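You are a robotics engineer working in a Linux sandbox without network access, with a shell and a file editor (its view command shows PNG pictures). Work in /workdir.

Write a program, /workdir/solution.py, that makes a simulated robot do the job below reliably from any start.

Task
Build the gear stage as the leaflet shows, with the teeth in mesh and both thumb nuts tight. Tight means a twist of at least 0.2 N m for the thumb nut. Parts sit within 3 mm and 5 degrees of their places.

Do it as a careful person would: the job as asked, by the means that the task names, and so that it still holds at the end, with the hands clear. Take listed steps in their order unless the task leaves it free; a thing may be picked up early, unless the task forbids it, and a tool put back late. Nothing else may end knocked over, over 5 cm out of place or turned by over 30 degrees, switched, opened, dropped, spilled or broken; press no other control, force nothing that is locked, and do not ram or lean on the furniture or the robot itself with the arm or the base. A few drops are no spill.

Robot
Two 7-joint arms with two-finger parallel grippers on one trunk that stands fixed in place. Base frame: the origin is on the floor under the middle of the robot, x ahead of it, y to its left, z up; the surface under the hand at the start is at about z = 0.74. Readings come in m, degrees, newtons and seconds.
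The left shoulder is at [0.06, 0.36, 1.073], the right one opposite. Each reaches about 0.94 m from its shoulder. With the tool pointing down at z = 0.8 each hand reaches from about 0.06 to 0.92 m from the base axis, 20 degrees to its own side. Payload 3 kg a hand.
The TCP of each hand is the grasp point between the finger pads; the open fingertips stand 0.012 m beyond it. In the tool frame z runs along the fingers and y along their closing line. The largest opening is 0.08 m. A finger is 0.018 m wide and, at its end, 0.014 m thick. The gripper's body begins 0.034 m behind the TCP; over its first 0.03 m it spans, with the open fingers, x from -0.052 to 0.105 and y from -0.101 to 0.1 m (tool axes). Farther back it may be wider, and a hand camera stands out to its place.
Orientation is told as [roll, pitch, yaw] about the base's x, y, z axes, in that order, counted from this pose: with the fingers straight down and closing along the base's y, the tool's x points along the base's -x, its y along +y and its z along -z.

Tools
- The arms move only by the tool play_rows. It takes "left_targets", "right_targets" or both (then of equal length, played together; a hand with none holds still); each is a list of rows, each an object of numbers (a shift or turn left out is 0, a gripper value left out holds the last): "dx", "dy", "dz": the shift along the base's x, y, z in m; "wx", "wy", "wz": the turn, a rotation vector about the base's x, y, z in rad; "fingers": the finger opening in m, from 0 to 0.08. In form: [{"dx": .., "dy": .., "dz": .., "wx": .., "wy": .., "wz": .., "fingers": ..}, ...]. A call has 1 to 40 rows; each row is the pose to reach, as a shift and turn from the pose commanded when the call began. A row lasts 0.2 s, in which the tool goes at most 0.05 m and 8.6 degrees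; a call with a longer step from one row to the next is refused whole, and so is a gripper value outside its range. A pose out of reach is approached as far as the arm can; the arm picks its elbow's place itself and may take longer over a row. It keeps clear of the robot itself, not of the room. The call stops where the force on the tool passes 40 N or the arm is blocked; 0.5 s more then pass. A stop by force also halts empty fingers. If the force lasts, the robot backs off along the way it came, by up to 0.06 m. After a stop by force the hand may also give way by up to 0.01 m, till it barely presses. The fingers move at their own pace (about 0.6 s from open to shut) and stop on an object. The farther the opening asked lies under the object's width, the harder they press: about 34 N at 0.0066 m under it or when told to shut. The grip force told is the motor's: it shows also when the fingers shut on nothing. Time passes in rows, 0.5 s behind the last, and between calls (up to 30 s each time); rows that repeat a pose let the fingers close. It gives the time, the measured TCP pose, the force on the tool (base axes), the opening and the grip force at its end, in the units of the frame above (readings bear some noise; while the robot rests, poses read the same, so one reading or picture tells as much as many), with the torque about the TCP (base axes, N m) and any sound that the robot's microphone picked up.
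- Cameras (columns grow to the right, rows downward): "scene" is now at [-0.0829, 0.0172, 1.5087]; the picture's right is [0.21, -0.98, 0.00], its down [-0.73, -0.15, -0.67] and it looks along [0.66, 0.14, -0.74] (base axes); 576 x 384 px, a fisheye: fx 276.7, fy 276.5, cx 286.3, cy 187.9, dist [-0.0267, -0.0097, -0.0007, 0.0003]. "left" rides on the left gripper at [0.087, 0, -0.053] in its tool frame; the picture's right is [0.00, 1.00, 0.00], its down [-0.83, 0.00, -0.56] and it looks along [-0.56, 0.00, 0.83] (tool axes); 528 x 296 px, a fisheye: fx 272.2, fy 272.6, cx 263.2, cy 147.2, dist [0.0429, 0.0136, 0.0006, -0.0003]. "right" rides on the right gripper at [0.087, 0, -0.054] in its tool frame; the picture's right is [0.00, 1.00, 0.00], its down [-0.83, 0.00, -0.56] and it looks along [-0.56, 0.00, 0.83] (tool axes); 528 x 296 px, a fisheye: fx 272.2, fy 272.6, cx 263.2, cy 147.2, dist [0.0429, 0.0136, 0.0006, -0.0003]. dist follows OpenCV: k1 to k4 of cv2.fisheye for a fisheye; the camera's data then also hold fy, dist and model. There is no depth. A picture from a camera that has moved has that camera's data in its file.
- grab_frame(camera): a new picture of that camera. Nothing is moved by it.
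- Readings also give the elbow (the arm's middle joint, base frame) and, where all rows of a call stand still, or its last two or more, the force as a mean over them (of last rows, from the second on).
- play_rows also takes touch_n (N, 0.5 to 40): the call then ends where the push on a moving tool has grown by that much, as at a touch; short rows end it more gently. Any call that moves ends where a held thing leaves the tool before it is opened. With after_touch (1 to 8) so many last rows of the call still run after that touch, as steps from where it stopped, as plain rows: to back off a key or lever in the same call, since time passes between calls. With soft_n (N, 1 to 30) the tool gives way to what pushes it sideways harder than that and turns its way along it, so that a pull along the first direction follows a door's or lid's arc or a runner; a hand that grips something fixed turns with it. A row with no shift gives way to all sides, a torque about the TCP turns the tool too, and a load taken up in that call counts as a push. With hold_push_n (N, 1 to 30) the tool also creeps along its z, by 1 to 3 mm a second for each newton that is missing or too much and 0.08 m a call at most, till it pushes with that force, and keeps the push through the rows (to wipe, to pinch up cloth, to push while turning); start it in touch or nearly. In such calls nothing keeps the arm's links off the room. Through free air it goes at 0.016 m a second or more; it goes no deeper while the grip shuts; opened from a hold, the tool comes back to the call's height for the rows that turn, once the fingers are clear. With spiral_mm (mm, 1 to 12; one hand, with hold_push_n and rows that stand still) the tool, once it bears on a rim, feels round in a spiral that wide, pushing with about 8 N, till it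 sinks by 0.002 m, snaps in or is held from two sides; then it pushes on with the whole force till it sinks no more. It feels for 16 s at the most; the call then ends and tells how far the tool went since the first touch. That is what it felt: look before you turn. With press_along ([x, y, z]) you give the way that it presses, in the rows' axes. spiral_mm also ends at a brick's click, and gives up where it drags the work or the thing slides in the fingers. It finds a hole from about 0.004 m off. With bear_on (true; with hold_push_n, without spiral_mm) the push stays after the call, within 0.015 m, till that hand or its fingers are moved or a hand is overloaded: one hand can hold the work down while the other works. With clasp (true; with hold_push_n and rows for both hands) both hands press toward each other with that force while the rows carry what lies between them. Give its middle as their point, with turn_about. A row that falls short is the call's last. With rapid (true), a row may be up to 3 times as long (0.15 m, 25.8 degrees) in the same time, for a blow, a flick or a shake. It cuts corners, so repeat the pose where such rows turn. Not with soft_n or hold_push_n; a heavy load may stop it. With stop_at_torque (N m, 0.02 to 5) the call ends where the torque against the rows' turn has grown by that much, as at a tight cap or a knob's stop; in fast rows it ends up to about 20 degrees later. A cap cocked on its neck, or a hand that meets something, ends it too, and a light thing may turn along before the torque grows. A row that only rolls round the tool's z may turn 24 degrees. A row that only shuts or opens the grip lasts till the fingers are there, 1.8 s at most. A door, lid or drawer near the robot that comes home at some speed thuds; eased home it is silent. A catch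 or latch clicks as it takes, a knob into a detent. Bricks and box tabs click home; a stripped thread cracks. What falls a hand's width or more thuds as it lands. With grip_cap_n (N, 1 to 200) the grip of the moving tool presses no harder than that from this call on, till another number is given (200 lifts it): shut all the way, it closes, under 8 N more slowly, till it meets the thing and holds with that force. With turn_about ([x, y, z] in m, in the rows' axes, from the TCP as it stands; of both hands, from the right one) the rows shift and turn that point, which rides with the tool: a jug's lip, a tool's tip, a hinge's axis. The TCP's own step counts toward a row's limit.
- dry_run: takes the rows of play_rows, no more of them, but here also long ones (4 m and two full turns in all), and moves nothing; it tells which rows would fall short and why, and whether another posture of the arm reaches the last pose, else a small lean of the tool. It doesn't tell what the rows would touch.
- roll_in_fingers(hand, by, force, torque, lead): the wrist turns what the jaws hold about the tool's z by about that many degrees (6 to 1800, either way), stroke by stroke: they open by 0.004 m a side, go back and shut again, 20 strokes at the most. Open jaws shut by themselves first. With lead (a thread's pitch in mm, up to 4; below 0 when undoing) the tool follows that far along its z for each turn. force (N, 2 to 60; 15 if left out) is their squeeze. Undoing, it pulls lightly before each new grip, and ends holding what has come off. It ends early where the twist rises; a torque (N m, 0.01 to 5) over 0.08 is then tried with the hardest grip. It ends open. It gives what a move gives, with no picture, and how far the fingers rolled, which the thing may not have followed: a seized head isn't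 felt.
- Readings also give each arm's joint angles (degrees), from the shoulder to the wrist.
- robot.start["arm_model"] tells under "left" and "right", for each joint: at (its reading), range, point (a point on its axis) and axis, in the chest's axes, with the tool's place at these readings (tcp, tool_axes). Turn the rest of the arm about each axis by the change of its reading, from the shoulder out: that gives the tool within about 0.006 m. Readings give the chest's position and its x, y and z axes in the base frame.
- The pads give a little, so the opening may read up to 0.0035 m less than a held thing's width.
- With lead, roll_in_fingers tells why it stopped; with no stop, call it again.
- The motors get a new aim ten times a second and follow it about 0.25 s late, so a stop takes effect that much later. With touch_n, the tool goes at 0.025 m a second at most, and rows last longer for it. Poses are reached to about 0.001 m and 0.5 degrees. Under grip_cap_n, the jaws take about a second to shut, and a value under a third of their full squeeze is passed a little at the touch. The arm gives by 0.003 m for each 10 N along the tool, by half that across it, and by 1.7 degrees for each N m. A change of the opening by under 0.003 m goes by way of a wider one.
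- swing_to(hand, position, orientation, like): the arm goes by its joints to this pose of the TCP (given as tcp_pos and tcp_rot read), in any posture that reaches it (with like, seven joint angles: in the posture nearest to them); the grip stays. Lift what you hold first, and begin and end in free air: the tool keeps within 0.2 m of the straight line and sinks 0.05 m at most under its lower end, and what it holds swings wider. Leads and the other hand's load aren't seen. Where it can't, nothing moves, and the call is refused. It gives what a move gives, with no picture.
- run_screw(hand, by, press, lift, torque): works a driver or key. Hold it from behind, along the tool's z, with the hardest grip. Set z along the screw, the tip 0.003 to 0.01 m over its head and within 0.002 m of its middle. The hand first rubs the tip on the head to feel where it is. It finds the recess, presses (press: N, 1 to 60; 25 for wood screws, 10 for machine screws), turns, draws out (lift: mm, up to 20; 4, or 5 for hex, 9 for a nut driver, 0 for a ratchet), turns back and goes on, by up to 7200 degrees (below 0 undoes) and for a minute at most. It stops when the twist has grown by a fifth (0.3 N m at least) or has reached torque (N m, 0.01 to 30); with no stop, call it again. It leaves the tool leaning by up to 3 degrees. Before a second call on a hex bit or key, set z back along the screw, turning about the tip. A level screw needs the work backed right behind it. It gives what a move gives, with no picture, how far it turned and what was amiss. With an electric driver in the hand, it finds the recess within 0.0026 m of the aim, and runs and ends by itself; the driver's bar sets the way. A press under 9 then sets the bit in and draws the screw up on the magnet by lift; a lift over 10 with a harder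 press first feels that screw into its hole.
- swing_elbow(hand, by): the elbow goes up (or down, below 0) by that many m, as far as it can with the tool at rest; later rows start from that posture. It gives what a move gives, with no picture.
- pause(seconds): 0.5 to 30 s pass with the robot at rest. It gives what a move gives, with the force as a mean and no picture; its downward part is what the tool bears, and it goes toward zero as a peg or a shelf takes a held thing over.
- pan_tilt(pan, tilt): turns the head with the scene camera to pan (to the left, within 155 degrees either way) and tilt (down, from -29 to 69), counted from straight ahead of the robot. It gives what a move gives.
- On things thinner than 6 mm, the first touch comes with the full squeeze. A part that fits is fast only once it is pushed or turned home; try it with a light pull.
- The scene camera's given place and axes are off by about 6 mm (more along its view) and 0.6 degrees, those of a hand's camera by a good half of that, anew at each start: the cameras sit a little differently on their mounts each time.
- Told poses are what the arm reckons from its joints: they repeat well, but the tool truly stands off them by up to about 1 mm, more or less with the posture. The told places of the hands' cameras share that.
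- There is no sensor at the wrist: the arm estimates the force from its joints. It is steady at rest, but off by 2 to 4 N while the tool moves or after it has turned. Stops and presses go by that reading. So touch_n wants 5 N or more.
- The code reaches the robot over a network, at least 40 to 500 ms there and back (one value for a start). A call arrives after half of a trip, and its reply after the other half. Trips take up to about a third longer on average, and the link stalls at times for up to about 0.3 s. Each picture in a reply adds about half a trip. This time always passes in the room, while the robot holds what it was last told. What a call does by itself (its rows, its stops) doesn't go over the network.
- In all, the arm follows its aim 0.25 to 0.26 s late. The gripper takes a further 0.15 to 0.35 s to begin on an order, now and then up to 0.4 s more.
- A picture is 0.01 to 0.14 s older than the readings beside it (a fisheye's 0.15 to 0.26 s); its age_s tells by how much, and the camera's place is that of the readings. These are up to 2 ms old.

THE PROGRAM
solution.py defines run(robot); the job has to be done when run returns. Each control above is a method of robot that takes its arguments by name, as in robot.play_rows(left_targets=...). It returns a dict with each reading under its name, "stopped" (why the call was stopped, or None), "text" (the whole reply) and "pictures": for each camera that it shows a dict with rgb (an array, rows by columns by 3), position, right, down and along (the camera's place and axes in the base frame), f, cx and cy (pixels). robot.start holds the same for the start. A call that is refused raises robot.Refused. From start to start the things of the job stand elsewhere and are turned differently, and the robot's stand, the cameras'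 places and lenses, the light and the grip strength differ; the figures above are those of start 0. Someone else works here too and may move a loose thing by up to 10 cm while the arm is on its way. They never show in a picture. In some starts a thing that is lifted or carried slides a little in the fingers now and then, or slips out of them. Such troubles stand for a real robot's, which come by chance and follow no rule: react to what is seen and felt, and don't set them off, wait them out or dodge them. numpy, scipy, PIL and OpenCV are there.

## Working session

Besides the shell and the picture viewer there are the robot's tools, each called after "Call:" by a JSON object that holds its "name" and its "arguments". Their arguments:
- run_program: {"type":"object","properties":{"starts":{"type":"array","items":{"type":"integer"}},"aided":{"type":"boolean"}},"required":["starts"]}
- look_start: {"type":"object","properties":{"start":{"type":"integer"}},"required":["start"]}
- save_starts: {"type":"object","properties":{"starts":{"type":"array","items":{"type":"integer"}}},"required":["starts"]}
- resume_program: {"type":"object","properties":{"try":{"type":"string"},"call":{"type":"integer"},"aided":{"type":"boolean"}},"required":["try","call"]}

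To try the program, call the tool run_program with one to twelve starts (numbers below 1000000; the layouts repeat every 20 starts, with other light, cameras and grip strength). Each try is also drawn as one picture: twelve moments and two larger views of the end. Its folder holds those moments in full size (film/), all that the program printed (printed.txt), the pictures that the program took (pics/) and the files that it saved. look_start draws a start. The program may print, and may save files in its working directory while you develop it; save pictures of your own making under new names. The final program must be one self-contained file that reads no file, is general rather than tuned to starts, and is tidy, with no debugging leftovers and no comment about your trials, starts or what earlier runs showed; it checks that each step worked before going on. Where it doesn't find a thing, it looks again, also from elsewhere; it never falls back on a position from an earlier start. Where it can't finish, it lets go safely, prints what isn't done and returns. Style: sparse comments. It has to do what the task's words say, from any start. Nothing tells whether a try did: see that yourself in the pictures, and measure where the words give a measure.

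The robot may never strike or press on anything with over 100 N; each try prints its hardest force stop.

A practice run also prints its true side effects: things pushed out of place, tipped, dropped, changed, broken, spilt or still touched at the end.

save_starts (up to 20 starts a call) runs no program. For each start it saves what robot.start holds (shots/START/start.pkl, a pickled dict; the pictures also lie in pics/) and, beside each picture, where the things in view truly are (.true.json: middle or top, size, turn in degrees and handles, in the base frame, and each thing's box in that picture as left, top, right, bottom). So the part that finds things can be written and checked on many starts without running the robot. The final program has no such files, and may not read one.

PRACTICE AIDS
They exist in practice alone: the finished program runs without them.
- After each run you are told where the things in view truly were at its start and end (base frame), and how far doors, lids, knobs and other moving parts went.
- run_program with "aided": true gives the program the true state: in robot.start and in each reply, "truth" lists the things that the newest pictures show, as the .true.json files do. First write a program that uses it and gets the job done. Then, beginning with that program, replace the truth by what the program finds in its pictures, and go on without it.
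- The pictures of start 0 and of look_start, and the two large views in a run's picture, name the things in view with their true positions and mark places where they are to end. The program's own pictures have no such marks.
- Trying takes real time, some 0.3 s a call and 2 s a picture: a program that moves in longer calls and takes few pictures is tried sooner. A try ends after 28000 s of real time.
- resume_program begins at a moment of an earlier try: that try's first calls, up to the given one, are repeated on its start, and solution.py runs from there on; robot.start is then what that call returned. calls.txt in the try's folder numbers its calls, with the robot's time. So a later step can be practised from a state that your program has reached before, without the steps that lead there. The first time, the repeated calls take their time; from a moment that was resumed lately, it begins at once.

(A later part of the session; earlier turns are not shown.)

```bash
cd /workdir; cat src/g_plan.py
```

```text
Part = collections.namedtuple("Part", "kind frame score")
Hold = collections.namedtuple("Hold", "kind frame width plain")
Grasp = collections.namedtuple("Grasp", "cost hold opening pose")
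SPINS = np.arange(0, 360, 15.0)
OPEN_HAND = np.vstack([COARSE_BODY, finger_skin(0.0, 0.08)[::3]])
LAYING_PITCHES = np.arange(-26, 46, 2.0)
LAYING_AXES = tool_axes(np.outer(LAYING_PITCHES, (0, 1, 0)))

# How much wider than a part the fingers open, and what each gap costs.
GAPS = {0.014: 0.0, 0.007: 0.25}

# Looks as (slant of the line of sight, pitch of the tool, distance), the best first.
NEAR_LOOKS = ((32, 0, 0.17), (24, 0, 0.18), (42, 0, 0.19), (15, 20, 0.19), (48, -15, 0.2), (32, 0, 0.23), (58, -22, 0.25))
FAR_LOOKS = ((22, 12, 0.27), (32, 0, 0.27), (8, 22, 0.27), (42, -8, 0.3), (52, -18, 0.34))


class Bench:
    """Where the board, the plate that lies loose on it, the leaflet and the parts are."""

    def __init__(self, kit, leaflet):
        self.board, self.plate, self.leaflet, self.loose, self.built = kit, kit, leaflet, [], []

    def fixtures(self):
        return plate_solids(self.plate) + holder_solids(self.board)

    def prints(self):
        return [Box(self.plate, (*LABEL, PLATE_RIM), (0.008, 0.02, 0)),
                Box(self.board, (*LETTERING, BOARD_TOP), (0.009, 0.047, 0))]

    def mounted(self):
        return [solid for kind, seat in self.built for solid in solids_of(kind, self.plate.times(seat))]

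    def parts(self, but=None, kinds=KINDS):
        loose = [part for part in self.loose if part is not but and part.kind in kinds]
        return self.mounted() + [solid for part in loose for solid in solids_of(part.kind, part.frame)]

    def solids(self, but=None, margin=LEAFLET_MARGIN):
        return self.fixtures() + self.parts(but) + leaflet_solids(self.leaflet, margin)

    def relief(self, kind, but=None):
        """What a part of that kind may rest on; a pin can roll under the bar, and the bar can push parts aside."""
        fixed, parts = ground_solids(self.board)[1:] + self.fixtures(), self.parts(but, SHAPES if kind == "pin" else KINDS)
        return Relief(self.board, fixed + self.mounted(), parts) if kind == "bar" else Relief(self.board, fixed + parts)


def choose(costs, room, enough, least, patience=400):
    """The index of the best trade between a cost and the room that is left (or None), and what it costs in all."""
    best, best_cost = None, np.inf
    for index in np.argsort(costs)[:patience]:
        if costs[index] >= best_cost:
            break
        have = room(index)
        cost = costs[index] + (1 - min(have / enough, 1)) ** 2
        if have >= least and cost < best_cost:
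            best, best_cost = index, cost
    return best, best_cost


def route(hand, bench, goal, skin):
    """Corner poses of a free way: up as little as will do, across (drawn back from the leaflet if need be) and down."""
    solids, start = bench.solids(), (hand.pos, hand.angles)

    def room(corners):
        poses = corners[:1] + [pose for a, b in zip(corners, corners[1:]) for pose in between(a, b, 0.015, 10)]
        tools = Frame([pos for pos, _ in poses], tool_axes([angles for _, angles in poses]))
        if np.isinf(hand.strain(tools[2:-2])).any():
            return -1.0
        return min(clearance(points, solids, 0.02) for points in tools.out(skin))

    def over(pose, z, back=0.0):
        """The pose, raised till the skin is above that height."""
        height = max(pose[0][2], z - (skin @ tool_axes(pose[1])[2]).min())
        return np.append(pose[0][:2], height) - back * bench.leaflet.axes[:, 0], pose[1]

    def way(corners):
        return [b for a, b in zip([start] + corners, corners + [goal]) if not np.allclose(np.hstack(a), np.hstack(b))] or [goal]

    clear, (low, margin) = TABLE_Z + STUD_TOP + 0.025, (0.07, 0.02) if skin is OPEN_HAND else (0.045, 0.012)
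    for z in np.arange(TABLE_Z + low, clear, 0.012):
        corners = [over(start, z), over(goal, z)]
        if room(corners) >= margin:
            return way(corners)
    best, best_room = None, -np.inf
    for z, (first, last) in itertools.product((clear, 1.03), sorted(itertools.product((0, 0.07, 0.15, 0.25), repeat=2), key=sum)):
        corners = [over(start, z), over(start, z, first), over(goal, z, last), over(goal, z)]
        have = room(corners)
        if have > best_room:
            best, best_room = corners, have
        if have >= min(0.015, room(corners[:1]), room(corners[-1:])) - 0.001 and have > 0:
            break
    return way(best)


def viewpoint(hand, bench, point, looks, taken=(), but=None, heading=None):
    """A pose with a free look at the point, from another side than the views taken."""
    slant, pitch, distance = np.repeat(looks, len(SPINS), 0).T
    yaw, solids = np.tile(SPINS, len(looks)), bench.solids(but)
    rays = Rotation.from_euler("yz", np.column_stack([-slant, yaw]), degrees=True).apply(-UP)
    cameras, axes = point - rays * distance[:, None], tool_axes(np.column_stack([0 * yaw, pitch, yaw]))
    tools = Frame(cameras - axes @ CAMERA_PLACE, axes)
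    angles, costs = hand.stances(tools)
    costs += 0.04 * (np.arange(len(yaw)) // len(SPINS))
    if heading is not None:
        costs += np.abs(angles[:, 2] - heading) / 200
    for view in taken:
        costs += np.clip(40 - np.degrees(np.arccos(np.clip(rays @ unit(point - view.camera.pos), -1, 1))), 0, None) / 20
    sights = point + raised(circle(0.009, sides=5), 0.004) - rays[:, None, None] * np.arange(0.012, 0.13, 0.006)[:, None, None]
    costs += 0.8 * np.any([solid.distance(sights) < 0 for solid in solids], (0, 2)).mean(1)
    solids = bench.solids() + [Box(bench.board, (0, 0, 0), (2, 2, 0.04))]
    best, _ = choose(costs, lambda i: clearance(tools[i].out(OPEN_HAND), solids), 0.025, 0.008)
    if best is None:
        raise Trouble(f"the {hand.side} hand has no free look at {np.round(point, 2)}")
    return tools.pos[best], angles[best]


def plain_holds(kind):
    """Holds from above, with the fingers along the part's axis."""
    height, width = GRIPS[kind]
    if kind == "bar":
        return [Hold(kind, Frame((x, 0, height + dz), TOOL_DOWN @ yawed(90)), width, True)
                for x in (0, 0.021, -0.021) for dz in (0, 0.0035)]
    return [Hold(kind, Frame((0, 0, height + dz), TOOL_DOWN), width, True) for dz in (0, 0.002)]


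@functools.lru_cache(None)
def leaning_holds(kind, on_side, most_lean=20, most_drop=0.0015):
    """Holds at an angle from which the part can be set on its foot or on its side; with costs."""
    radius, bottom, top, _ = max(SHAPES[kind][0])
    line = np.outer(np.linspace(bottom, top, 11), UP)
    holds, costs = [], []
    for lean, (x, z) in itertools.product(np.arange(-180, 180, 7.5), grid((0, 0.005), (0.006, 0.005), 0.002)):
        frame = Frame((x, 0, z), turn((0, np.radians(lean), 0)) @ TOOL_DOWN).times(Frame(-line[5]))
        x, _, z = frame.out(line).T
        cover = np.clip(np.min([0.009 - np.abs(x), 0.011 - z, z + 0.008], 0) / 0.003, 0, 1).mean()
        hold = Hold(kind, frame, 2 * radius, False)
        _, left, drop = laying(hold, on_side)
        if cover > 0.25 and left < most_lean and drop < most_drop:
            holds.append(hold)
            costs.append(1.5 - cover + left / 40 + max(drop, -0.002) * 100)
    return holds, costs


def pin_holds(leans, places):
    """Holds across a lying pin, so far from its middle and as deep in the pads as the ground allows; with costs."""
    holds, costs = [], []
    for lean, depth, along in itertools.product(leans, (0.0042, 0.007), places):
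        axes = turn((0, np.radians(lean), 0)) @ TOOL_DOWN
        down = axes[:, 0] * np.sign(axes[2, 0])
        pos = down * (np.abs(down) @ (0.009, 0, 0.012) - depth) - along * axes[:, 2]
        holds.append(Hold("pin", Frame(pos, axes), GRIPS["pin"][1], False))
        costs.append(abs(lean - leans[0]) / 400 + 30 * (abs(along - places[0]) - depth))
    return holds, costs


def end_holds(kind):
    """Holds by both ends, for a part that has rolled against something; with costs."""
    places = grid((0, 0.005), (0.007, 0.005), 0.001)
    holds = [Hold(kind, Frame((x, 0, z), turn((np.pi / 2, 0, 0))), 2 * HALVES[kind], False) for x, z in places]
    return holds, 150 * np.linalg.norm(places, axis=1)


def laying(hold, on_side):
    """The tool's pitch to set a held part down, the degrees it then still leans, and how far it would drop."""
    left = np.abs(lean_of(LAYING_AXES @ hold.frame.axis) - 90 * on_side)
    best = (left + 0.01 * np.abs(LAYING_PITCHES)).argmin()
    up = LAYING_AXES[best, 2]
    drop = (hold.frame.out(RIMS[hold.kind]) @ up).min() - (corners((-0.009, 0, 0), (0.009, 0, 0.012)) @ up).min()
    return LAYING_PITCHES[best], left[best], drop


def spun(kind, frame):
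    """The frames that a part's symmetry makes of one."""
    return frame.times(Frame((0, 0, 0), yawed(SPINS[::12] if kind == "bar" else SPINS))).axes


def hand_room(tool, width, gap, solids, ground):
    """The room round a hand that comes straight down to a pose, with the fingers a gap wider than the part."""
    points = tool.out(hand_skin(round(width, 4), gap))
    if clearance(points, ground, 0.002) < 0.0006:
        return -1.0
    room = clearance(points, solids, 0.01)
    for rise in (0.012, 0.03, 0.06, 0.11) if room > 0 else ():
        room = min(room, clearance(points[::3] + rise * UP, solids, 0.01))
    return room


@functools.lru_cache(None)
def hand_skin(width, gap):
    return np.vstack([BODY, finger_skin(width, min(width + gap, 0.08))])


def plan_grasp(hand, bench, part, holds, costs, margin=LEAFLET_MARGIN):
    """The best grasp of a loose part with one of the holds, or None."""
    kind, frame = part.kind, part.frame
    if kind == "bar":
        ends = [frame]
    else:
        ends = [Frame(frame.pos, axes_along(sign * frame.axis)) for sign in ((1,) if len(SHAPES[kind][0]) > 1 else (1, -1))]
    axes = np.concatenate([spun(kind, end) for end in ends])
    index = np.repeat(np.arange(len(holds)), len(axes))
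    held = Frame([hold.frame.pos for hold in holds], [hold.frame.axes for hold in holds])
    tools = Frame(frame.pos, np.tile(axes, (len(holds), 1, 1))).times(held.inverse()[index])
    relief, steep = bench.relief("pin", part), lean_of(-tools.axis) < 56
    tools, index, half = tools[steep], index[steep], holds[0].width / 2
    for skin in corners((-0.009, -half, 0), (0.009, half, 0.012)), hand_skin(round(holds[0].width, 4), min(GAPS))[::23]:
        points = tools.out(skin)
        clear = (points[..., 2] > relief.under(points)[..., 0] - 0.001).all(1)
        tools, index = tools[clear], index[clear]
    if not len(index):
        return None
    angles, strains = hand.stances(tools)
    totals = np.concatenate([strains + np.array(costs)[index] + np.abs(angles[:, 0]) / 100 + extra for extra in GAPS.values()])
    solids, ground, count = bench.solids(part, margin), ground_solids(bench.board), len(index)
    gaps = list(GAPS)
    best, cost = choose(totals, lambda i: hand_room(tools[i % count], holds[0].width, gaps[i // count], solids, ground),
                        0.007, 0.0005, 2500)
    if best is None:
        return None
    hold = holds[index[best % count]]
    return Grasp(cost, hold, hold.width + gaps[best // count], (tools.pos[best % count], angles[best % count]))


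def plan_seating(hand, bench, hold, seat):
    """The best pose that puts a held part at a frame in sight of the camera, as (position, angles), or None."""
    tools = Frame(seat.pos, spun(hold.kind, seat)).times(hold.frame.inverse())
    angles, costs = hand.stances(tools)
    solids, ground = bench.solids(), ground_solids(bench.board)
    sights = np.linspace(tools.out([CAMERA_PLACE])[:, 0], seat.pos, 12)[:8]
    costs += 0.3 * np.any([solid.distance(sights) < 0.006 for solid in solids], (0, 1))
    best, _ = choose(costs, lambda i: hand_room(tools[i], hold.width, 0.01, solids, ground), 0.01, -0.0005)
    return None if best is None else (tools.pos[best], angles[best])


def plan_laying(hand, bench, hold, on_side, hands):
    """A pose that sets a held part on a free spot of the board where it can be gripped anew, as (position, angles), or None."""
    pitch = laying(hold, on_side)[0]
    spots = bench.board.out(raised(grid((BOARD_X, 0), np.subtract(BOARD_HALF, 0.04), 0.02), BOARD_TOP))
    solids, relief = bench.solids(), bench.relief(hold.kind)
    low, high = (np.min([solid.distance(spots + z * UP) for solid in solids], 0) for z in (0.01, 0.07))
    low -= np.abs(RIMS[hold.kind][:, ::2]).max()
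    remote = sum(other.strain(Frame(spots, TOOL_DOWN)).clip(0, 1) for other in hands)
    cramped = 20 * np.clip(0.04 - low, 0, None) + (12 if on_side else 4) * np.clip(0.14 - high, 0, None)
    axes = tool_axes([(0, pitch, yaw) for yaw in SPINS])
    skin = np.vstack([hold.frame.out(RIMS[hold.kind]), hand_skin(round(hold.width, 4), 0.014)])
    lift = -(skin @ axes[0, 2]).min() * UP - axes @ hold.frame.pos * (1, 1, 0)
    tools = Frame((spots[:, None] + lift).reshape(-1, 3), np.tile(axes, (len(spots), 1, 1)))
    angles, costs = hand.stances(tools)
    costs += np.repeat(np.where(low > 0.01, cramped + remote, np.inf), len(SPINS)) + np.linalg.norm(tools.pos - hand.pos, axis=1)

    def room(index):
        left = tools[index].times(hold.frame)
        have = min(hand_room(tools[index], hold.width, 0.014, solids, []), clearance(left.out(RIMS[hold.kind]), solids, 0.01))
        if not on_side or have < 0.003:
            return have
        lying = Frame([left.pos], [axes_along(unit(left.axis * (1, 1, 0)))])
        relief.settle(hold.kind, lying)
        grasp = plan_grasp(hand, bench, Part(hold.kind, lying[0], 1.0), *next(ranked_holds(hold.kind, 90)))
        return min(have, np.interp(grasp.cost if grasp else np.inf, (1.3, 2.3), (0.01, 0.003)))

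    best, _ = choose(costs, room, 0.01, 0.003, 100)
    return None if best is None else (tools.pos[best], angles[best])


def ranked_holds(kind, lean):
    """Sets of holds, the best first: plain ones, those that let the part be righted, those that at least get it out."""
    if lean < 45:
        yield plain_holds(kind), 0.3 * np.arange(6)
    if kind == "pin":
        yield pin_holds((45, 52.5, -67.5), (0.015, 0.012, 0.018, 0.021))
        yield pin_holds((90, -90, 75, -75), np.arange(0, 0.025, 0.001))
    elif kind != "bar":
        yield leaning_holds(kind, lean > 115)
        yield leaning_holds(kind, True, 60, 0.005)
    if 45 < lean < 135 and kind != "bar":
        yield *end_holds(kind), -0.003


def choose_grasp(hand, bench, part):
    """The best grasp of a part, if possible one with which it comes out freely; or None."""
    first = None
    for holds in ranked_holds(part.kind, lean_of(part.frame.axis)):
        grasp = plan_grasp(hand, bench, part, *holds)
        if grasp and way_out(bench, grasp.hold, Frame(grasp.pose[0], tool_axes(grasp.pose[1])), part)[1] > -0.002:
            return grasp
        first = first or grasp
    return first


def shoves(bench, relief, part):
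    """Pushes of a part as (cost, the points of it that lie hindmost, steps); at most loose parts may be in its way."""
    rim, loose = part.frame.out(RIMS[part.kind]), bench.parts()
    fixed = bench.fixtures() + bench.mounted() + leaflet_solids(bench.leaflet, 0.002)
    headings = part.frame.yaw + SPINS[::6] if part.kind == "bar" else np.add.outer((0, bench.leaflet.yaw), SPINS[::2]).ravel()
    for way in yawed(headings)[..., 0]:
        hindmost = rim[rim @ way < (rim @ way).min() + 0.006]
        for length in (0.05, 0.1, 0.15, 0.19) if np.ptp(rim @ way) > 0.1 else (0.02, 0.035, 0.05):
            steps, end = np.outer(np.linspace(0, length, int(length / 0.005)), way), rim + length * way
            swept = (np.vstack([part.frame.pos, rim]) + steps[:, None]).reshape(-1, 3) + 0.002 * UP
            brink = TABLE_HALF[0] - np.abs(bench.board.into(end)[:, 0] - TABLE_X).max()
            cramped = 0.03 - clearance(end, fixed + loose, 0.03) + max(0.06 - brink, 0)
            covered = (relief.under(end)[:, 0] > end[:, 2] + 0.005).any()
            if clearance(swept, fixed + ground_solids(bench.board)) > -0.003 and brink > 0.015 and not covered:
                yield length + 20 * cramped + (clearance(swept, loose) < -0.003), hindmost, steps


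def pushing_pose(hand, bench, relief, hindmost, steps):
    """The best pose from which the shut fingers can push these points along the steps (or None), and its cost."""
    way, places, turns, costs = unit(steps[-1]), [], [], []
    tips = box_skin((-0.009, -0.0145, 0.012), (0.009, 0.0145, 0.012), 0.003)
    for yaw, pitch, aside in itertools.product(SPINS[::6], (0, 12, 24, -12), (0, 0.008, -0.008)):
        axes = tool_axes((0, pitch, np.degrees(np.arctan2(way[1], way[0])) + yaw))
        ends = tips @ axes.T
        pos = hindmost.mean(0) - ends.mean(0) + aside * np.cross(UP, way)
        pos -= (((pos + ends) @ way).max() + 0.003 - (hindmost @ way).min()) * way
        height = max(relief.under(pos + ends + steps[:, None])[..., 1].max() + 0.0015, hindmost[:, 2].min())
        places.append((*pos[:2], height - ends[:, 2].min()))
        turns.append(axes)
        costs.append(abs(pitch) / 100 + 20 * abs(aside) if height < hindmost[:, 2].max() - 0.003 else np.inf)
    tools, solids = Frame(places, turns), bench.solids()
    angles, strains = hand.stances(tools)
    skin = np.vstack([COARSE_BODY, finger_skin(0.0, 0.0)])

    def room(i):
        down = hand_room(tools[i], 0.0, 0.0, solids, ground_solids(bench.board))
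        return down if down < 0 else min(down, *(clearance(tools[i].out(skin) + step, solids, 0.01) for step in steps[::-2]))

    best, cost = choose(strains + costs, room, 0.005, 0.001)
    return None if best is None else (tools.pos[best], angles[best]), cost


def plan_shove(hand, bench, part):
    """For a part that cannot be gripped where it lies: a pose of the shut fingers next to it and a push into the open; or None."""
    bench, plans = copy.copy(bench), []
    bench.loose = [other for other in bench.loose if other is not part]
    relief = bench.relief("bar")
    for cost, hindmost, steps in shoves(bench, relief, part):
        pose, strain = pushing_pose(hand, bench, relief, hindmost, steps)
        plans += [(cost + strain, pose, steps[-1])] if pose else []
    level = yawed(part.frame.yaw) if part.kind == "bar" else levelled(part.frame).axes
    for _, pose, push in sorted(plans, key=lambda plan: plan[0])[:6]:
        there = Frame([part.frame.pos + push], [level])
        relief.settle(part.kind, there)
        if choose_grasp(hand, bench, part._replace(frame=there[0])):
            return pose, push
    return min(plans, key=lambda plan: plan[0] - 7 * np.linalg.norm(plan[2]))[1:] if plans else None


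def way_out(bench, hold, tool, part=None):
    """A step aside that lets a part just gripped rise clear of what stands by it or over it, and the room it then has."""
    points = tool.out(np.vstack([hold.frame.out(RIMS[hold.kind]), finger_skin(hold.width, hold.width)]))
    solids = [solid for solid in bench.solids(part, -0.003) if solid.distance(points).min() > -0.003]

    def room(step):
        return min(clearance(points + step + rise * UP, solids, 0.003) for rise in (0.003, 0.006, 0.01, 0.015, 0.025))

    def free(step):
        skin = np.vstack([points, tool.out(COARSE_BODY)])
        return min(clearance(skin + share * step, solids, 0.003) for share in np.linspace(0.1, 1, 10)) > -0.0015

    best = np.zeros(3)
    for reach in (0.004, 0.015, 0.03, 0.045, 0.06) if room(best) < 0.002 else ():
        step = max([step for step in raised(circle(reach, sides=12), 0.001) if free(step)] + [best], key=room)
        best = step if room(step) > room(best) + 0.001 else best
        if room(best) > (-0.001 if reach < 0.01 else 0.002):
            break
    return best, room(best)
```

```bash
cd /workdir; sed -n 1,300p src/h_job.py
```

```text
def seat_of(kind, xy, foot):
    return Frame((*xy, foot + HALVES[kind]))


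# The leaflet's steps: a kind of part, the places along the plate that take one, and the height of its foot there.
STEPS = [(kind, [seat_of(kind, (0, y), foot) for y in places]) for kind, places, foot in (
    ("pin", AXLES.values(), PLATE_TOP),
    ("pinion", [AXLES["motor"]], BUSH_TOP), ("short spacer", [AXLES["output"]], BUSH_TOP),
    ("double gear", [AXLES["middle"]], BUSH_TOP), ("output gear", [AXLES["output"]], BUSH_TOP + 0.011),
    ("long spacer", [AXLES["motor"]], BUSH_TOP + 0.010), ("short spacer", [AXLES["middle"]], BUSH_TOP + 0.021),
    ("bar", [0.0], SHOULDER), ("nut", STUDS, SHOULDER + 0.008))]
HOLDER_SEATS = [seat_of("pin", xy, BOARD_TOP) for xy in HOLDERS]
THREAD, THREAD_PITCH, STROKE, NUT_GRIP, TIGHT = 0.0075, 0.00125, 175, 28, 0.2
SEEN = 0.22
# Sideways shifts with which a part that does not go in feels for its way.
PECKS = np.vstack([(0, 0), circle(0.001, sides=6)[[0, 3, 1, 4, 2, 5]], circle(0.0022, sides=12)])


def family(kind):
    return ("long spacer", "short spacer") if "spacer" in kind else (kind,)


def fit_to_insert(hold, lean):
    """Whether a part can go to its place as it is held, or must first be set down; one that leant may be held askew."""
    if hold.kind == "pin":
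        return lean_of(-hold.frame.axis) < 70 and hold.frame.pos @ hold.frame.axis < -0.005
    return hold.plain and lean < {"nut": 1, "short spacer": 1, "long spacer": 1, "bar": 16}.get(hold.kind, 90)


def least_score(kind):
    """What a part in a socket must score to count as seen; an empty socket is more like some parts than others."""
    return 0.25 if kind in ("pin", "bar", "nut") else 0.12


class Crew:
    """Both arms: one works while the other waits at its side."""

    def __init__(self, robot):
        self.robot, self.hands = robot, [Hand(robot, side) for side in ("left", "right")]
        self.hand, self.out, self.plates, self.bench, self.hold = None, list(self.hands), {}, None, None

    def use(self, hand):
        self.park(but=hand if abs(hand.swivel) < 95 else None)
        self.hand, self.out, self.bench.plate = hand, [hand], self.plates[hand]

    def park(self, but=None):
        for self.hand in [hand for hand in self.out if hand is not but]:
            hand, pos = self.hand, np.multiply(PARKING, (1, self.hand.sign, 1))
            try:
                self.travel(pos, (0, 0, 0))
            except Trouble:
                if np.linalg.norm(hand.pos - pos) > 0.25:
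                    raise
            if abs(hand.swivel - PARKED_JOINTS[2]) > 25 or np.linalg.norm(hand.pos - pos) > 0.01:
                hand.unwind(pos, PARKED_JOINTS)
            self.out.remove(hand)

    def handiest(self, point, goal=None):
        """The hand for a thing at the point that is to go to the goal."""
        def cost(hand):
            leans = turn(np.outer((0, 0.45, -0.45), unit(np.cross(UP, point - hand.shoulder)))) @ TOOL_DOWN
            here = min(*hand.strain(Frame([point] * 3, leans)) + (0, 1, 1), 3 + np.linalg.norm(point - hand.shoulder))
            there = 0 if goal is None else min(hand.strain(Frame(goal, TOOL_DOWN)), 2)
            failures = sum(np.linalg.norm((pos - point)[:2]) < 0.1 for pos, _ in hand.failed)
            return here + there + 0.4 * failures + 0.1 * (hand is not self.hand)

        return min(self.hands, key=cost)

    def holding(self):
        return self.hold is not None and self.hand.grips(self.hold.width)

    def check_hold(self):
        if self.hold and not self.holding():
            raise Trouble(f"the {self.hold.kind} is not in the fingers")

    def check(self, done, what):
        self.check_hold()
        if not done:
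            raise Trouble(f"{what} ({self.hand.reply['stopped'] or 'out of reach'})")

    def skin(self):
        """Points on the hand and on what it holds."""
        if self.hold is None:
            return OPEN_HAND
        kind, frame, width, _ = self.hold
        return np.vstack([COARSE_BODY, finger_skin(width, width)[::3], frame.out(RIMS[kind])])

    def travel(self, pos, angles, fingers=None):
        hand, goal = self.hand, (np.array(pos, float), np.array(angles, float))
        corners = route(hand, self.bench, goal, self.skin())
        if self.hold:
            done = hand.go(*corners[0], step=0.02) and (len(corners) == 1 or hand.go(*goal, via=corners[1:-1], step=0.03))
        else:
            done = hand.go(*goal, via=corners[:-1], fingers=fingers)
        if done:
            hand.stalls = 0
        elif self.holding() or not self.hold:
            hand.failed.append(goal)
        self.check(done and hand.settle(), "the way was not free")

    def lift(self):
        """Up above the studs; where the arm cannot rise straight, also toward the middle of its reach."""
        hand = self.hand
        for aside in (0, 0.05):
            height = TABLE_Z + STUD_TOP + 0.02 - hand.tool.out(self.skin())[:, 2].min()
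            inward = unit((hand.shoulder + (0.45, 0, 0) - hand.pos) * (1, 1, 0))
            done = height < 0.002 or hand.go(hand.pos + height * UP + aside * inward, step=0.02)
            if hand.jammed:
                done = hand.unjam()
            if done or hand.reply["stopped"]:
                return self.check(done, "the lift was stopped")
        raise Trouble("the arm cannot rise")

    def let_go(self):
        self.hand.grip(self.hand.read("opening") + 0.011)
        self.hold = None

    def look_at(self, point, looks, taken=(), **options):
        for _ in range(3):
            pose = viewpoint(self.hand, self.bench, point, looks, taken, **options)
            try:
                self.travel(*pose, fingers=0.08)
                return self.hand.look()
            except Trouble as trouble:
                print(trouble)
                self.lift()
        raise Trouble(f"no look at {np.round(point, 2)}")

    def look_at_all(self, wishes):
        """The views that can be had of (point, looks, heading)."""
        views = []
        for point, looks, heading in wishes:
            try:
                views.append(self.look_at(point, looks, heading=heading))
            except Trouble as trouble:
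                print(trouble)
        return views

    def shift_plate(self, plate):
        """Each arm sees the plate a little differently; all follow its move."""
        change = plate.times(self.bench.plate.inverse())
        self.plates = {hand: change.times(old) for hand, old in self.plates.items()}
        self.bench.plate = plate


class Finder(Crew):
    """Finds the kit, the leaflet and the parts."""

    def __init__(self, robot):
        super().__init__(robot)
        self.hints, self.refuted = [], []

    def find_kit(self):
        views = []
        for x, pitch in ((0.42, 5), (0.52, -5), (0.36, 15)):
            for hand in self.hands:
                hand.go((x, 0.25 * hand.sign, 1.1), (0, pitch, 0), fingers=0.08, via=[(np.append(hand.pos[:2], 1.08), None)])
            views += [hand.look() for hand in self.hands]
            kit_score, kit = locate(KIT_OUTLINE, KIT_PROBES, views, (0.52, 0), (0.2, 0.3))
            leaflet_score, leaflet = locate(LEAFLET_OUTLINE, leaflet_probes(), views, kit.out((0.31, 0, 0)), (0.12, 0.3))
            if kit_score > 0.65 and leaflet_score > 0.4:
                self.bench, self.plates = Bench(kit, leaflet), dict.fromkeys(self.hands, kit)
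                return
        raise Stuck("the kit and its leaflet were not found")

    def overview(self, heading):
        """Views of this hand's half of the table."""
        sign = self.hand.sign
        places = np.multiply([(-0.04, 0.3), (0.2, 0.3), (0.2, 0.09), (-0.04, 0.09)], (1, sign))
        points = self.bench.board.out(raised(places, BOARD_TOP))
        return self.look_at_all([(point, FAR_LOOKS, heading * sign) for point in points])

    def calibrate(self, views):
        middle = self.bench.plate.out((0, 0, PLATE_TOP))
        for looks in (NEAR_LOOKS[:3], NEAR_LOOKS[3:]):
            views = views + self.look_at_all([(middle, looks, self.hand.sign * yaw) for yaw in (30, -45, -120, -195)])
            score, self.plates[self.hand] = calibrate(views, self.bench.plate)
            if score > 0.35:
                return
        raise Stuck("the gear plate is not clearly seen")

    def take_stock(self):
        self.find_kit()
        views = []
        for hand in self.hands[::-1]:
            self.use(hand)
            own = self.overview(0)
            self.calibrate(own)
            views += [view.without([]) for view in own]
        bench = self.bench
        bench.board = bench.plate = self.plates[self.hand]
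        bench.leaflet = fit_level(LEAFLET_OUTLINE, views, bench.leaflet, 0.004)[1]
        self.note([Part("pin", bench.board.times(seat), 1.0) for seat in HOLDER_SEATS], 3)
        self.note([Part("bar", bench.board.times(seat_of("bar", (BAR_X, 0), BAR_REST)), 1.0)], 1)
        spots = self.table_spots()
        spots = spots[bench.fixtures()[0].distance(raised(spots, TABLE_Z + 0.01)) > 0.005]
        for kind, count in (("output gear", 1), ("double gear", 1), ("pinion", 1), ("short spacer", 3), ("nut", 2)):
            self.note(self.scan(kind, views, spots, count + 2), count)

    def find_plate(self):
        """Looks where the plate is now, first from afar and then from close by."""
        def looks(kinds, count):
            views = []
            for _ in range(count):
                views.append(self.look_at(bench.plate.out((0, 0, PLATE_TOP)), kinds, views))
            return views

        self.use(self.handiest(self.bench.plate.pos))
        bench, known = self.bench, self.bench.plate
        outline = BRIDGED_OUTLINE if "bar" in dict(bench.built) else PLATE_OUTLINE
        score, plate = locate(outline, PLATE_PROBES, looks(FAR_LOOKS, 2), known.pos, 0.12)
        self.shift_plate(plate if score > 0.5 else known)
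        views = [view.without(bench.parts()) for view in looks(NEAR_LOOKS, 3)]
        score, plate = fit_level(PLATE_OUTLINE, views, bench.plate, 0.003)
        self.shift_plate(plate if score > 0.3 else known)

    def table_spots(self):
        spots = self.bench.board.out(raised(grid((TABLE_X - 0.07, 0), np.subtract(TABLE_HALF, (0.074, 0.1))), 0.015))
        local = self.bench.leaflet.into(spots)
        leans = tool_axes([(0, pitch, 0) for pitch in (0, -22, 45)])
        reached = np.isfinite([hand.strain(Frame(spots, axes)) for hand in self.hands for axes in leans])
        return spots[((local[:, 0] < 0) | (np.abs(local[:, 1]) > LEAFLET_HALF)) & reached.any(0), :2]

    def note(self, parts, count):
        """Keeps all as hints, and the likely ones as things in the way."""
        self.hints = parts + self.hints
        self.bench.loose += [part for rank, part in enumerate(parts) if rank < count or part.score > SEEN]

    def forget(self, part):
        self.hints = [other for other in self.hints if other is not part]
        self.bench.loose = [other for other in self.bench.loose if other is not part]

    def sockets(self, kind):
        """The frames at which a part of that kind could stand in a hole or on a pin or stud."""
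        def stack(y):
            return [(name, seat) for name, seat in self.bench.built if abs(seat.pos[1] - y) < 0.001]

        if kind in ("pin", "bar", "nut"):
            seats = [seat for seat in dict(STEPS)[kind] if kind == "bar" or not stack(seat.pos[1])]
        else:
            feet = {y: max([BUSH_TOP] + [seat.pos[2] + HALVES[name] for name, seat in stack(y) if name != "pin"])
                    for y in AXLES.values()}
            seats = [seat_of(kind, (0, y), foot) for y, foot in {**feet, **dict.fromkeys(STUDS, SHOULDER)}.items()]
        return [*map(self.bench.plate.times, seats), *map(self.bench.board.times, HOLDER_SEATS if kind == "pin" else ())]

    def scan(self, kind, views, spots, most, close=False):
        """New parts of the kind's family near the spots, the likeliest first."""
        bench = self.bench
        relief, found = bench.relief(kind), []
        others = bench.fixtures()[1:] + bench.parts() if kind == "pin" or not close else []
        others += [] if close else bench.prints() + leaflet_solids(bench.leaflet)[:1]
        masked = [view.without(others) for view in views]
        refuted = [part.frame.pos for part in self.refuted if part.kind in family(kind) and not close]
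        tries = most + min(len(refuted), 6)
        for name in family(kind):
            for score, frame in search(name, masked, relief, spots, tries):
                found.append(Part(name, rested(name, frame, relief), score))
            for frame in self.sockets(name):
                near = showing(views, frame.pos[None])
                taken = any(np.linalg.norm(part.frame.pos - frame.pos) < 0.01 for part in bench.loose)
                if near and not taken and np.linalg.norm(spots - frame.pos[:2], axis=1).min() < 0.005:
                    score, frame = fit_standing(name, near, frame)
                    found += [Part(name, frame, score + 0.05)] if score > least_score(name) + 0.04 else []
        parts = []
        doubts = [sum(np.linalg.norm(pos - part.frame.pos) < 0.02 for pos in refuted) for part in found]
        found = [part._replace(score=part.score * 0.6 ** doubt) for part, doubt in zip(found, doubts)]
        for part in sorted(found, key=lambda part: -part.score):
            if all(np.linalg.norm(part.frame.pos - other.frame.pos) > 0.015 for other in parts):
                parts.append(part)
        return parts[:1 if kind == "bar" else most]

    def look_around(self, kind, point):
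        point = np.append(point[:2], TABLE_Z + 0.015)
        self.use(self.handiest(point))
        views = [self.look_at(point, FAR_LOOKS)]
        views.append(self.look_at(point, FAR_LOOKS, views))
        spots = self.table_spots()
        self.note(self.scan(kind, views, spots[np.linalg.norm(spots - point[:2], axis=1) < 0.14], 2), 0)

    def survey(self, kind, heading):
        views = []
        for hand in sorted(self.hands, key=lambda hand: hand is not self.hand):
            self.use(hand)
            views += self.overview(heading)
        self.note(self.scan(kind, views, self.table_spots(), 3), 0)

    def inspect(self, hint):
        """The part that close looks from two sides show at the hint, or None."""
        views, point, reach = [], hint.frame.pos, (0.1, 0.005) if hint.kind == "bar" else (0.018, 0.003)
        for _ in range(4):
            views.append(self.look_at(point, NEAR_LOOKS, views, but=hint))
            if len(views) > 1:
                self.forget(hint)
                part = next(iter(self.scan(hint.kind, views[-2:], grid(point, *reach), 1, close=True)), None)
                if part is None or part.score < 0.1:
                    return None
                if np.linalg.norm((part.frame.pos - point)[:2]) > 0.04:
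                    point = part.frame.pos
```

```bash
cd /workdir; sed -n 300,600p src/h_job.py
```

```text
                    point = part.frame.pos
                elif part.score > SEEN + 0.05 and (part.kind == "pin" or fit_standing(part.kind, views[-1:], part.frame)[0] > 0.1):
                    self.note([part], 1)
                    return part
        return None

    def nearest_seat(self, seats, part):
        return min(seats, key=lambda seat: np.linalg.norm(self.bench.plate.out(seat.pos) - part.frame.pos))

    def find(self, kind, seats):
        """A part of that kind, seen from close by the hand that is best placed to take it to one of the seats."""
        checked = []
        for heading in (None, 0, -60, 50):
            if heading is not None:
                self.survey(kind, heading)
            while hints := [part for part in self.hints if part.kind in family(kind) and part not in checked]:
                hint = min(hints, key=lambda part: (part.kind != kind, part not in self.bench.loose))
                expected = hint in self.bench.loose and (heading is None or hint.score > 0.3)
                self.use(self.handiest(hint.frame.pos, self.bench.plate.out(self.nearest_seat(seats, hint).pos)))
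                part = self.inspect(hint)
                if part is None:
                    self.refuted.append(hint)
                    if expected:
                        self.look_around(kind, hint.frame.pos)
                elif part.kind == kind:
                    return part
                checked.append(part)
        raise Stuck(f"no {kind} was found")


class Builder(Finder):
    """Picks the parts up and puts them in their places."""

    def __init__(self, robot):
        super().__init__(robot)
        self.undone, self.picked = [kind for kind, seats in STEPS for _ in seats], None

    def give_up_on(self, part):
        self.hand.failed.append((part.frame.pos, self.hand.angles))
        raise Trouble(f"the {self.hand.side} hand cannot get at it where it lies")

    def reach_down(self, pose, opening):
        hand, (pos, angles) = self.hand, pose
        self.travel(pos + 0.07 * UP, angles, fingers=opening)
        self.check(hand.go(pos + 0.03 * UP, step=0.02), "the way down was not free")
        if hand.feel(pos[2]):
            hand.rise(0.0007)
            if hand.pos[2] > pos[2] + 0.003:
                hand.failed.append(pose)
                raise Trouble("the fingers met something on their way down")

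    def shove(self, part):
        """Pushes a part with the shut fingers to where the hand has room to grip it."""
        hand = self.hand
        pose, push = plan_shove(hand, self.bench, part) or self.give_up_on(part)
        self.reach_down(pose, 0.0)
        start, gap = hand.pos, 0.003 * unit(push)
        if not hand.go(start + gap + push, step=0.005, touch_n=12):
            hand.failed.append(pose)
        hand.go(hand.pos - gap)
        there = part.frame.nudged([*(hand.pos - start), 0, 0, 0])
        swept = np.linspace(part.frame.out(RIMS[part.kind]), there.out(RIMS[part.kind]), 20).reshape(-1, 3)
        for other in [other for other in self.bench.loose if clearance(swept, solids_of(other.kind, other.frame)) < 0] + [part]:
            self.forget(other)
        self.note([part._replace(frame=there)], 1)
        self.lift()

    def reach_for(self, part, grasp):
        self.reach_down(grasp.pose, grasp.opening)
        self.forget(part)

    def pick(self, part, grasp):
        hand = self.hand
        self.reach_for(part, grasp)
        self.hold, self.picked = grasp.hold, part
        hand.grip(0.0)
        self.check_hold()
        step, _ = way_out(self.bench, self.hold, hand.tool)
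        self.check(not step.any() or hand.go(hand.pos + step, step=0.005), "it is caught")

    def reckon(self, view):
        """Updates the hold by a view of the fingers."""
        score, frame = fit_held(self.hold.kind, view, self.hold.frame)
        if score > 0.1:
            self.hold = self.hold._replace(frame=frame)

    def follow_plate(self, view):
        held = solids_of(self.hold.kind, view.tool.times(self.hold.frame))
        views, plate = [view.without(self.bench.parts() + held)], self.bench.plate
        score, fit = fit_level(PLATE_OUTLINE, views, plate, 0.003)
        if score > 0.4 and score > borne_out(PLATE_OUTLINE, views, plate[None], 0)[0] + 0.2:
            self.shift_plate(fit)

    def insert(self, seat, mouth):
        """Lowers the held part till it stands at the seat; at the height of the mouth its hole or its foot must find its way."""
        hand, kind, first = self.hand, self.hold.kind, self.hold
        pose = plan_seating(hand, self.bench, first, self.bench.plate.times(seat))
        if pose is None:
            raise Trouble("it cannot be put in as it is held")
        depth = mouth - (seat.pos[2] - HALVES[kind])
        self.travel(pose[0] + (depth + 0.022) * UP, pose[1])
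        view = hand.look()
        self.reckon(view)
        if kind not in ("bar", "nut"):
            self.follow_plate(view)
        goal = self.bench.plate.times(seat)
        axes = tool_axes(pose[1]) @ first.frame.axes @ self.hold.frame.axes.T
        angles = hand.stances(Frame([pose[0]], [axes]))[0][0]
        pos, lowest = goal.pos - axes @ self.hold.frame.pos, (goal.pos - axes @ first.frame.pos)[2]
        self.check(hand.go(pos + (depth + 0.008) * UP, angles, step=0.01), "the way down was not free")
        shifts, force = list(PECKS), 8
        for _ in range(len(PECKS) + 8):
            hand.feel(min(lowest, pos[2]) - 0.003, force)
            self.check_hold()
            if hand.tool.out(self.hold.frame.pos)[2] > goal.pos[2] + 0.002:
                self.reckon(hand.look())
            short = hand.tool.out(self.hold.frame.pos)[2] - goal.pos[2]
            if short < 0.002:
                return
            if "gear" in kind and short < 0.013:
                # Tooth stands on tooth: turn a little, and ease away from the other gear, since the pins have play.
                clear, apart = hand.pos + 0.0025 * UP, pos - 0.0015 * goal.axes[:, 1]
                hand.go(clear + (apart - clear) * (0.3, 0.3, 0), hand.angles + (0, 0, 2.2), via=[(clear, None)])
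                force = 8
            elif shifts:
                clear = hand.pos + max(depth + 0.002 - short, 0.002) * UP
                hand.go(np.append(pos[:2] + shifts.pop(0), clear[2]), via=[(clear, None)], step=0.01)
                force = 13
            else:
                break
        raise Trouble(f"it stops {short * 1000:.0f} mm above its place")

    def lay_down(self):
        """Sets the held part down where it can be gripped anew from above."""
        hand, hold, bench = self.hand, self.hold, self.bench
        if hold.kind == "pin" and hold.plain:
            for frame in map(bench.board.times, HOLDER_SEATS):
                if clearance(frame.pos[None], bench.parts()) > 0.01 and plan_seating(hand, bench, hold, frame):
                    self.insert(bench.plate.inverse().times(frame), HOLDER_TOP)
                    return self.leave(frame.pos)
        on_side, on_foot = (laying(hold, side)[1] for side in (True, False))
        pose = plan_laying(hand, bench, hold, on_side < (30 if hold.kind == "pin" else on_foot - 20), self.hands)
        if pose is None:
            raise Stuck(f"there is no room to set the {hold.kind} down")
        self.travel(pose[0] + 0.06 * UP, pose[1])
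        self.check(hand.go(pose[0] + 0.016 * UP, step=0.02), "the way down was not free")
        hand.feel(pose[0][2] - 0.003, force=6)
        return self.leave(hand.tool.out(hold.frame.pos))

    def leave(self, pos):
        part = Part(self.hold.kind, Frame(pos), 1.0)
        self.let_go()
        self.note([part], 1)
        return part

    def turn_nut(self, degrees, pos, pace):
        """Grips the nut, turns it clockwise and lets go; returns the twist that the letting go relieved."""
        hand, width = self.hand, GRIPS["nut"][1]
        hand.grip(0.0, grip_cap_n=NUT_GRIP)
        gripped = hand.grips(width)
        turned = gripped and hand.go(pos, hand.angles - (0, 0, degrees), degrees=pace)
        wound = hand.read("ft_torque")[2]
        hand.grip(width + 0.011)
        if not gripped:
            raise Trouble("it is not between the fingers")
        return (wound - hand.read("ft_torque")[2]) * turned

    def screw(self, seat, height):
        """Runs the nut between the open fingers down from that height, till they slip on it, and measures its twist."""
        hand, sink, twist = self.hand, THREAD_PITCH * STROKE / 360, 0.0
        low = np.append(hand.pos[:2], TABLE_Z + seat.pos[2] + GRIPS["nut"][0])
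        start = (0, 0, hand.easy_yaw(low) + STROKE / 2)
        for _ in range(4):
            self.check(hand.go(low + height * UP, start), "the turn was stopped")
            for level in np.arange(height, -0.001, -sink):
                self.check(hand.go(angles=start, degrees=22), "the turn was stopped")
                self.turn_nut(STROKE, low + max(level - sink, 0) * UP, 22)
            # The fingers bear the most twist on a flat of the knurl, so short turns try every phase.
            for _ in range(14):
                twist = max(twist, self.turn_nut(2.3, low, 1.2))
                if twist > TIGHT + 0.02:
                    return
            height = 0.001
        if twist < TIGHT / 2:
            raise Trouble("it does not get tight")
        if twist < TIGHT:
            print(f"Not sure that a nut is tight: the fingers slip on it at {twist:.2f} N m.")

    def seated(self, part):
        """Whether a look, or more from other sides, shows the part where it was left."""
        views = [self.hand.look()]
        while True:
            score, frame = fit_standing(part.kind, views, part.frame)
            off = frame.pos - part.frame.pos
            if score > least_score(part.kind) and np.hypot(*off[:2]) < 0.0025 and -0.004 < off[2] < 0.0025:
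                return True
            if len(views) == 3:
                return False
            views.append(self.look_at(part.frame.pos, NEAR_LOOKS, views, but=part))

    def attempt(self, kind, seats):
        """Fetches a part and brings it nearer to its place; returns the seat if it is now there."""
        part = self.find(kind, seats)
        seat, height = self.nearest_seat(seats, part), THREAD * (kind == "nut")
        off, lean = self.bench.plate.into(part.frame.pos) - seat.pos, lean_of(part.frame.axis)
        if lean > 1 or np.hypot(*off[:2]) > 0.006 or off[2] > height + 0.002:
            grasp = choose_grasp(self.hand, self.bench, part)
            if grasp is None:
                return self.shove(part)
            self.pick(part, grasp)
            if not fit_to_insert(self.hold, lean):
                self.lay_down()
                return self.lift()
            mouth = BUSH_TOP if kind == "pin" else STUD_TOP if kind in ("bar", "nut") else PIN_TOP
            self.insert(seat.nudged([0, 0, height, 0, 0, 0]), mouth)
            part = self.leave(self.bench.plate.out(seat.pos))
        elif kind == "nut":
            self.reach_for(part, choose_grasp(self.hand, self.bench, part) or self.give_up_on(part))
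            part, height = Part(kind, self.bench.plate.times(seat), 1.0), max(off[2], 0)
            self.note([part], 1)
        if kind == "nut":
            self.screw(seat, height)
        self.lift()
        if kind == "nut":
            # The twist can shift the plate.
            self.find_plate()
            self.forget(part)
            part = part._replace(frame=self.bench.plate.times(seat))
            self.note([part], 1)
        if not self.seated(part):
            raise Trouble("it is not seen in its place")
        self.forget(part)
        return seat

    def recover(self):
        """Leaves the hand empty and clear, and looks for what may have moved."""
        lost, place = None if self.holding() else self.hold, self.hand.pos
        if lost:
            self.let_go()
        self.lift()
        if self.hold:
            self.lay_down()
            self.lift()
        if lost and np.linalg.norm((place - self.picked.frame.pos)[:2]) < 0.03:
            return self.note([self.picked], 1)
        if lost:
            self.look_around(lost.kind, place)
        self.find_plate()

    def install(self, kind, seats):
        upset = False
        for _ in range(12):
            try:
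                if upset:
                    self.recover()
                upset, seat = False, self.attempt(kind, seats)
                if seat:
                    return seat
            except (Trouble, self.robot.Refused) as trouble:
                print(f"{kind}: {trouble}")
                upset = True
        raise Stuck(f"the {kind} would not go in its place")

    def build(self):
        self.take_stock()
        for kind, seats in STEPS:
            free = list(seats)
            while free:
                seat = self.install(kind, free)
                free.remove(seat)
                self.bench.built.append((kind, seat))
                self.undone.remove(kind)
            for part in [part for part in self.hints if not set(family(part.kind)) & set(self.undone)]:
                self.forget(part)

    def finish(self):
        """Sets down what is still held and takes the hands clear."""
        def set_down():
            if self.holding():
                self.lift()
                self.lay_down()

        def open_fingers():
            if self.hold:
                self.let_go()

        for step in (set_down, open_fingers, self.lift, self.park) if self.bench and self.hand else ():
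            try:
                step()
            except Exception as problem:
                print(problem)


def run(robot):
    builder = Builder(robot)
    try:
        builder.build()
        print("The gear stage is built.")
    except Exception as problem:
        print(f"Stopped: {problem}. Not in place: {', '.join(builder.undone)}.")
    builder.finish()
```

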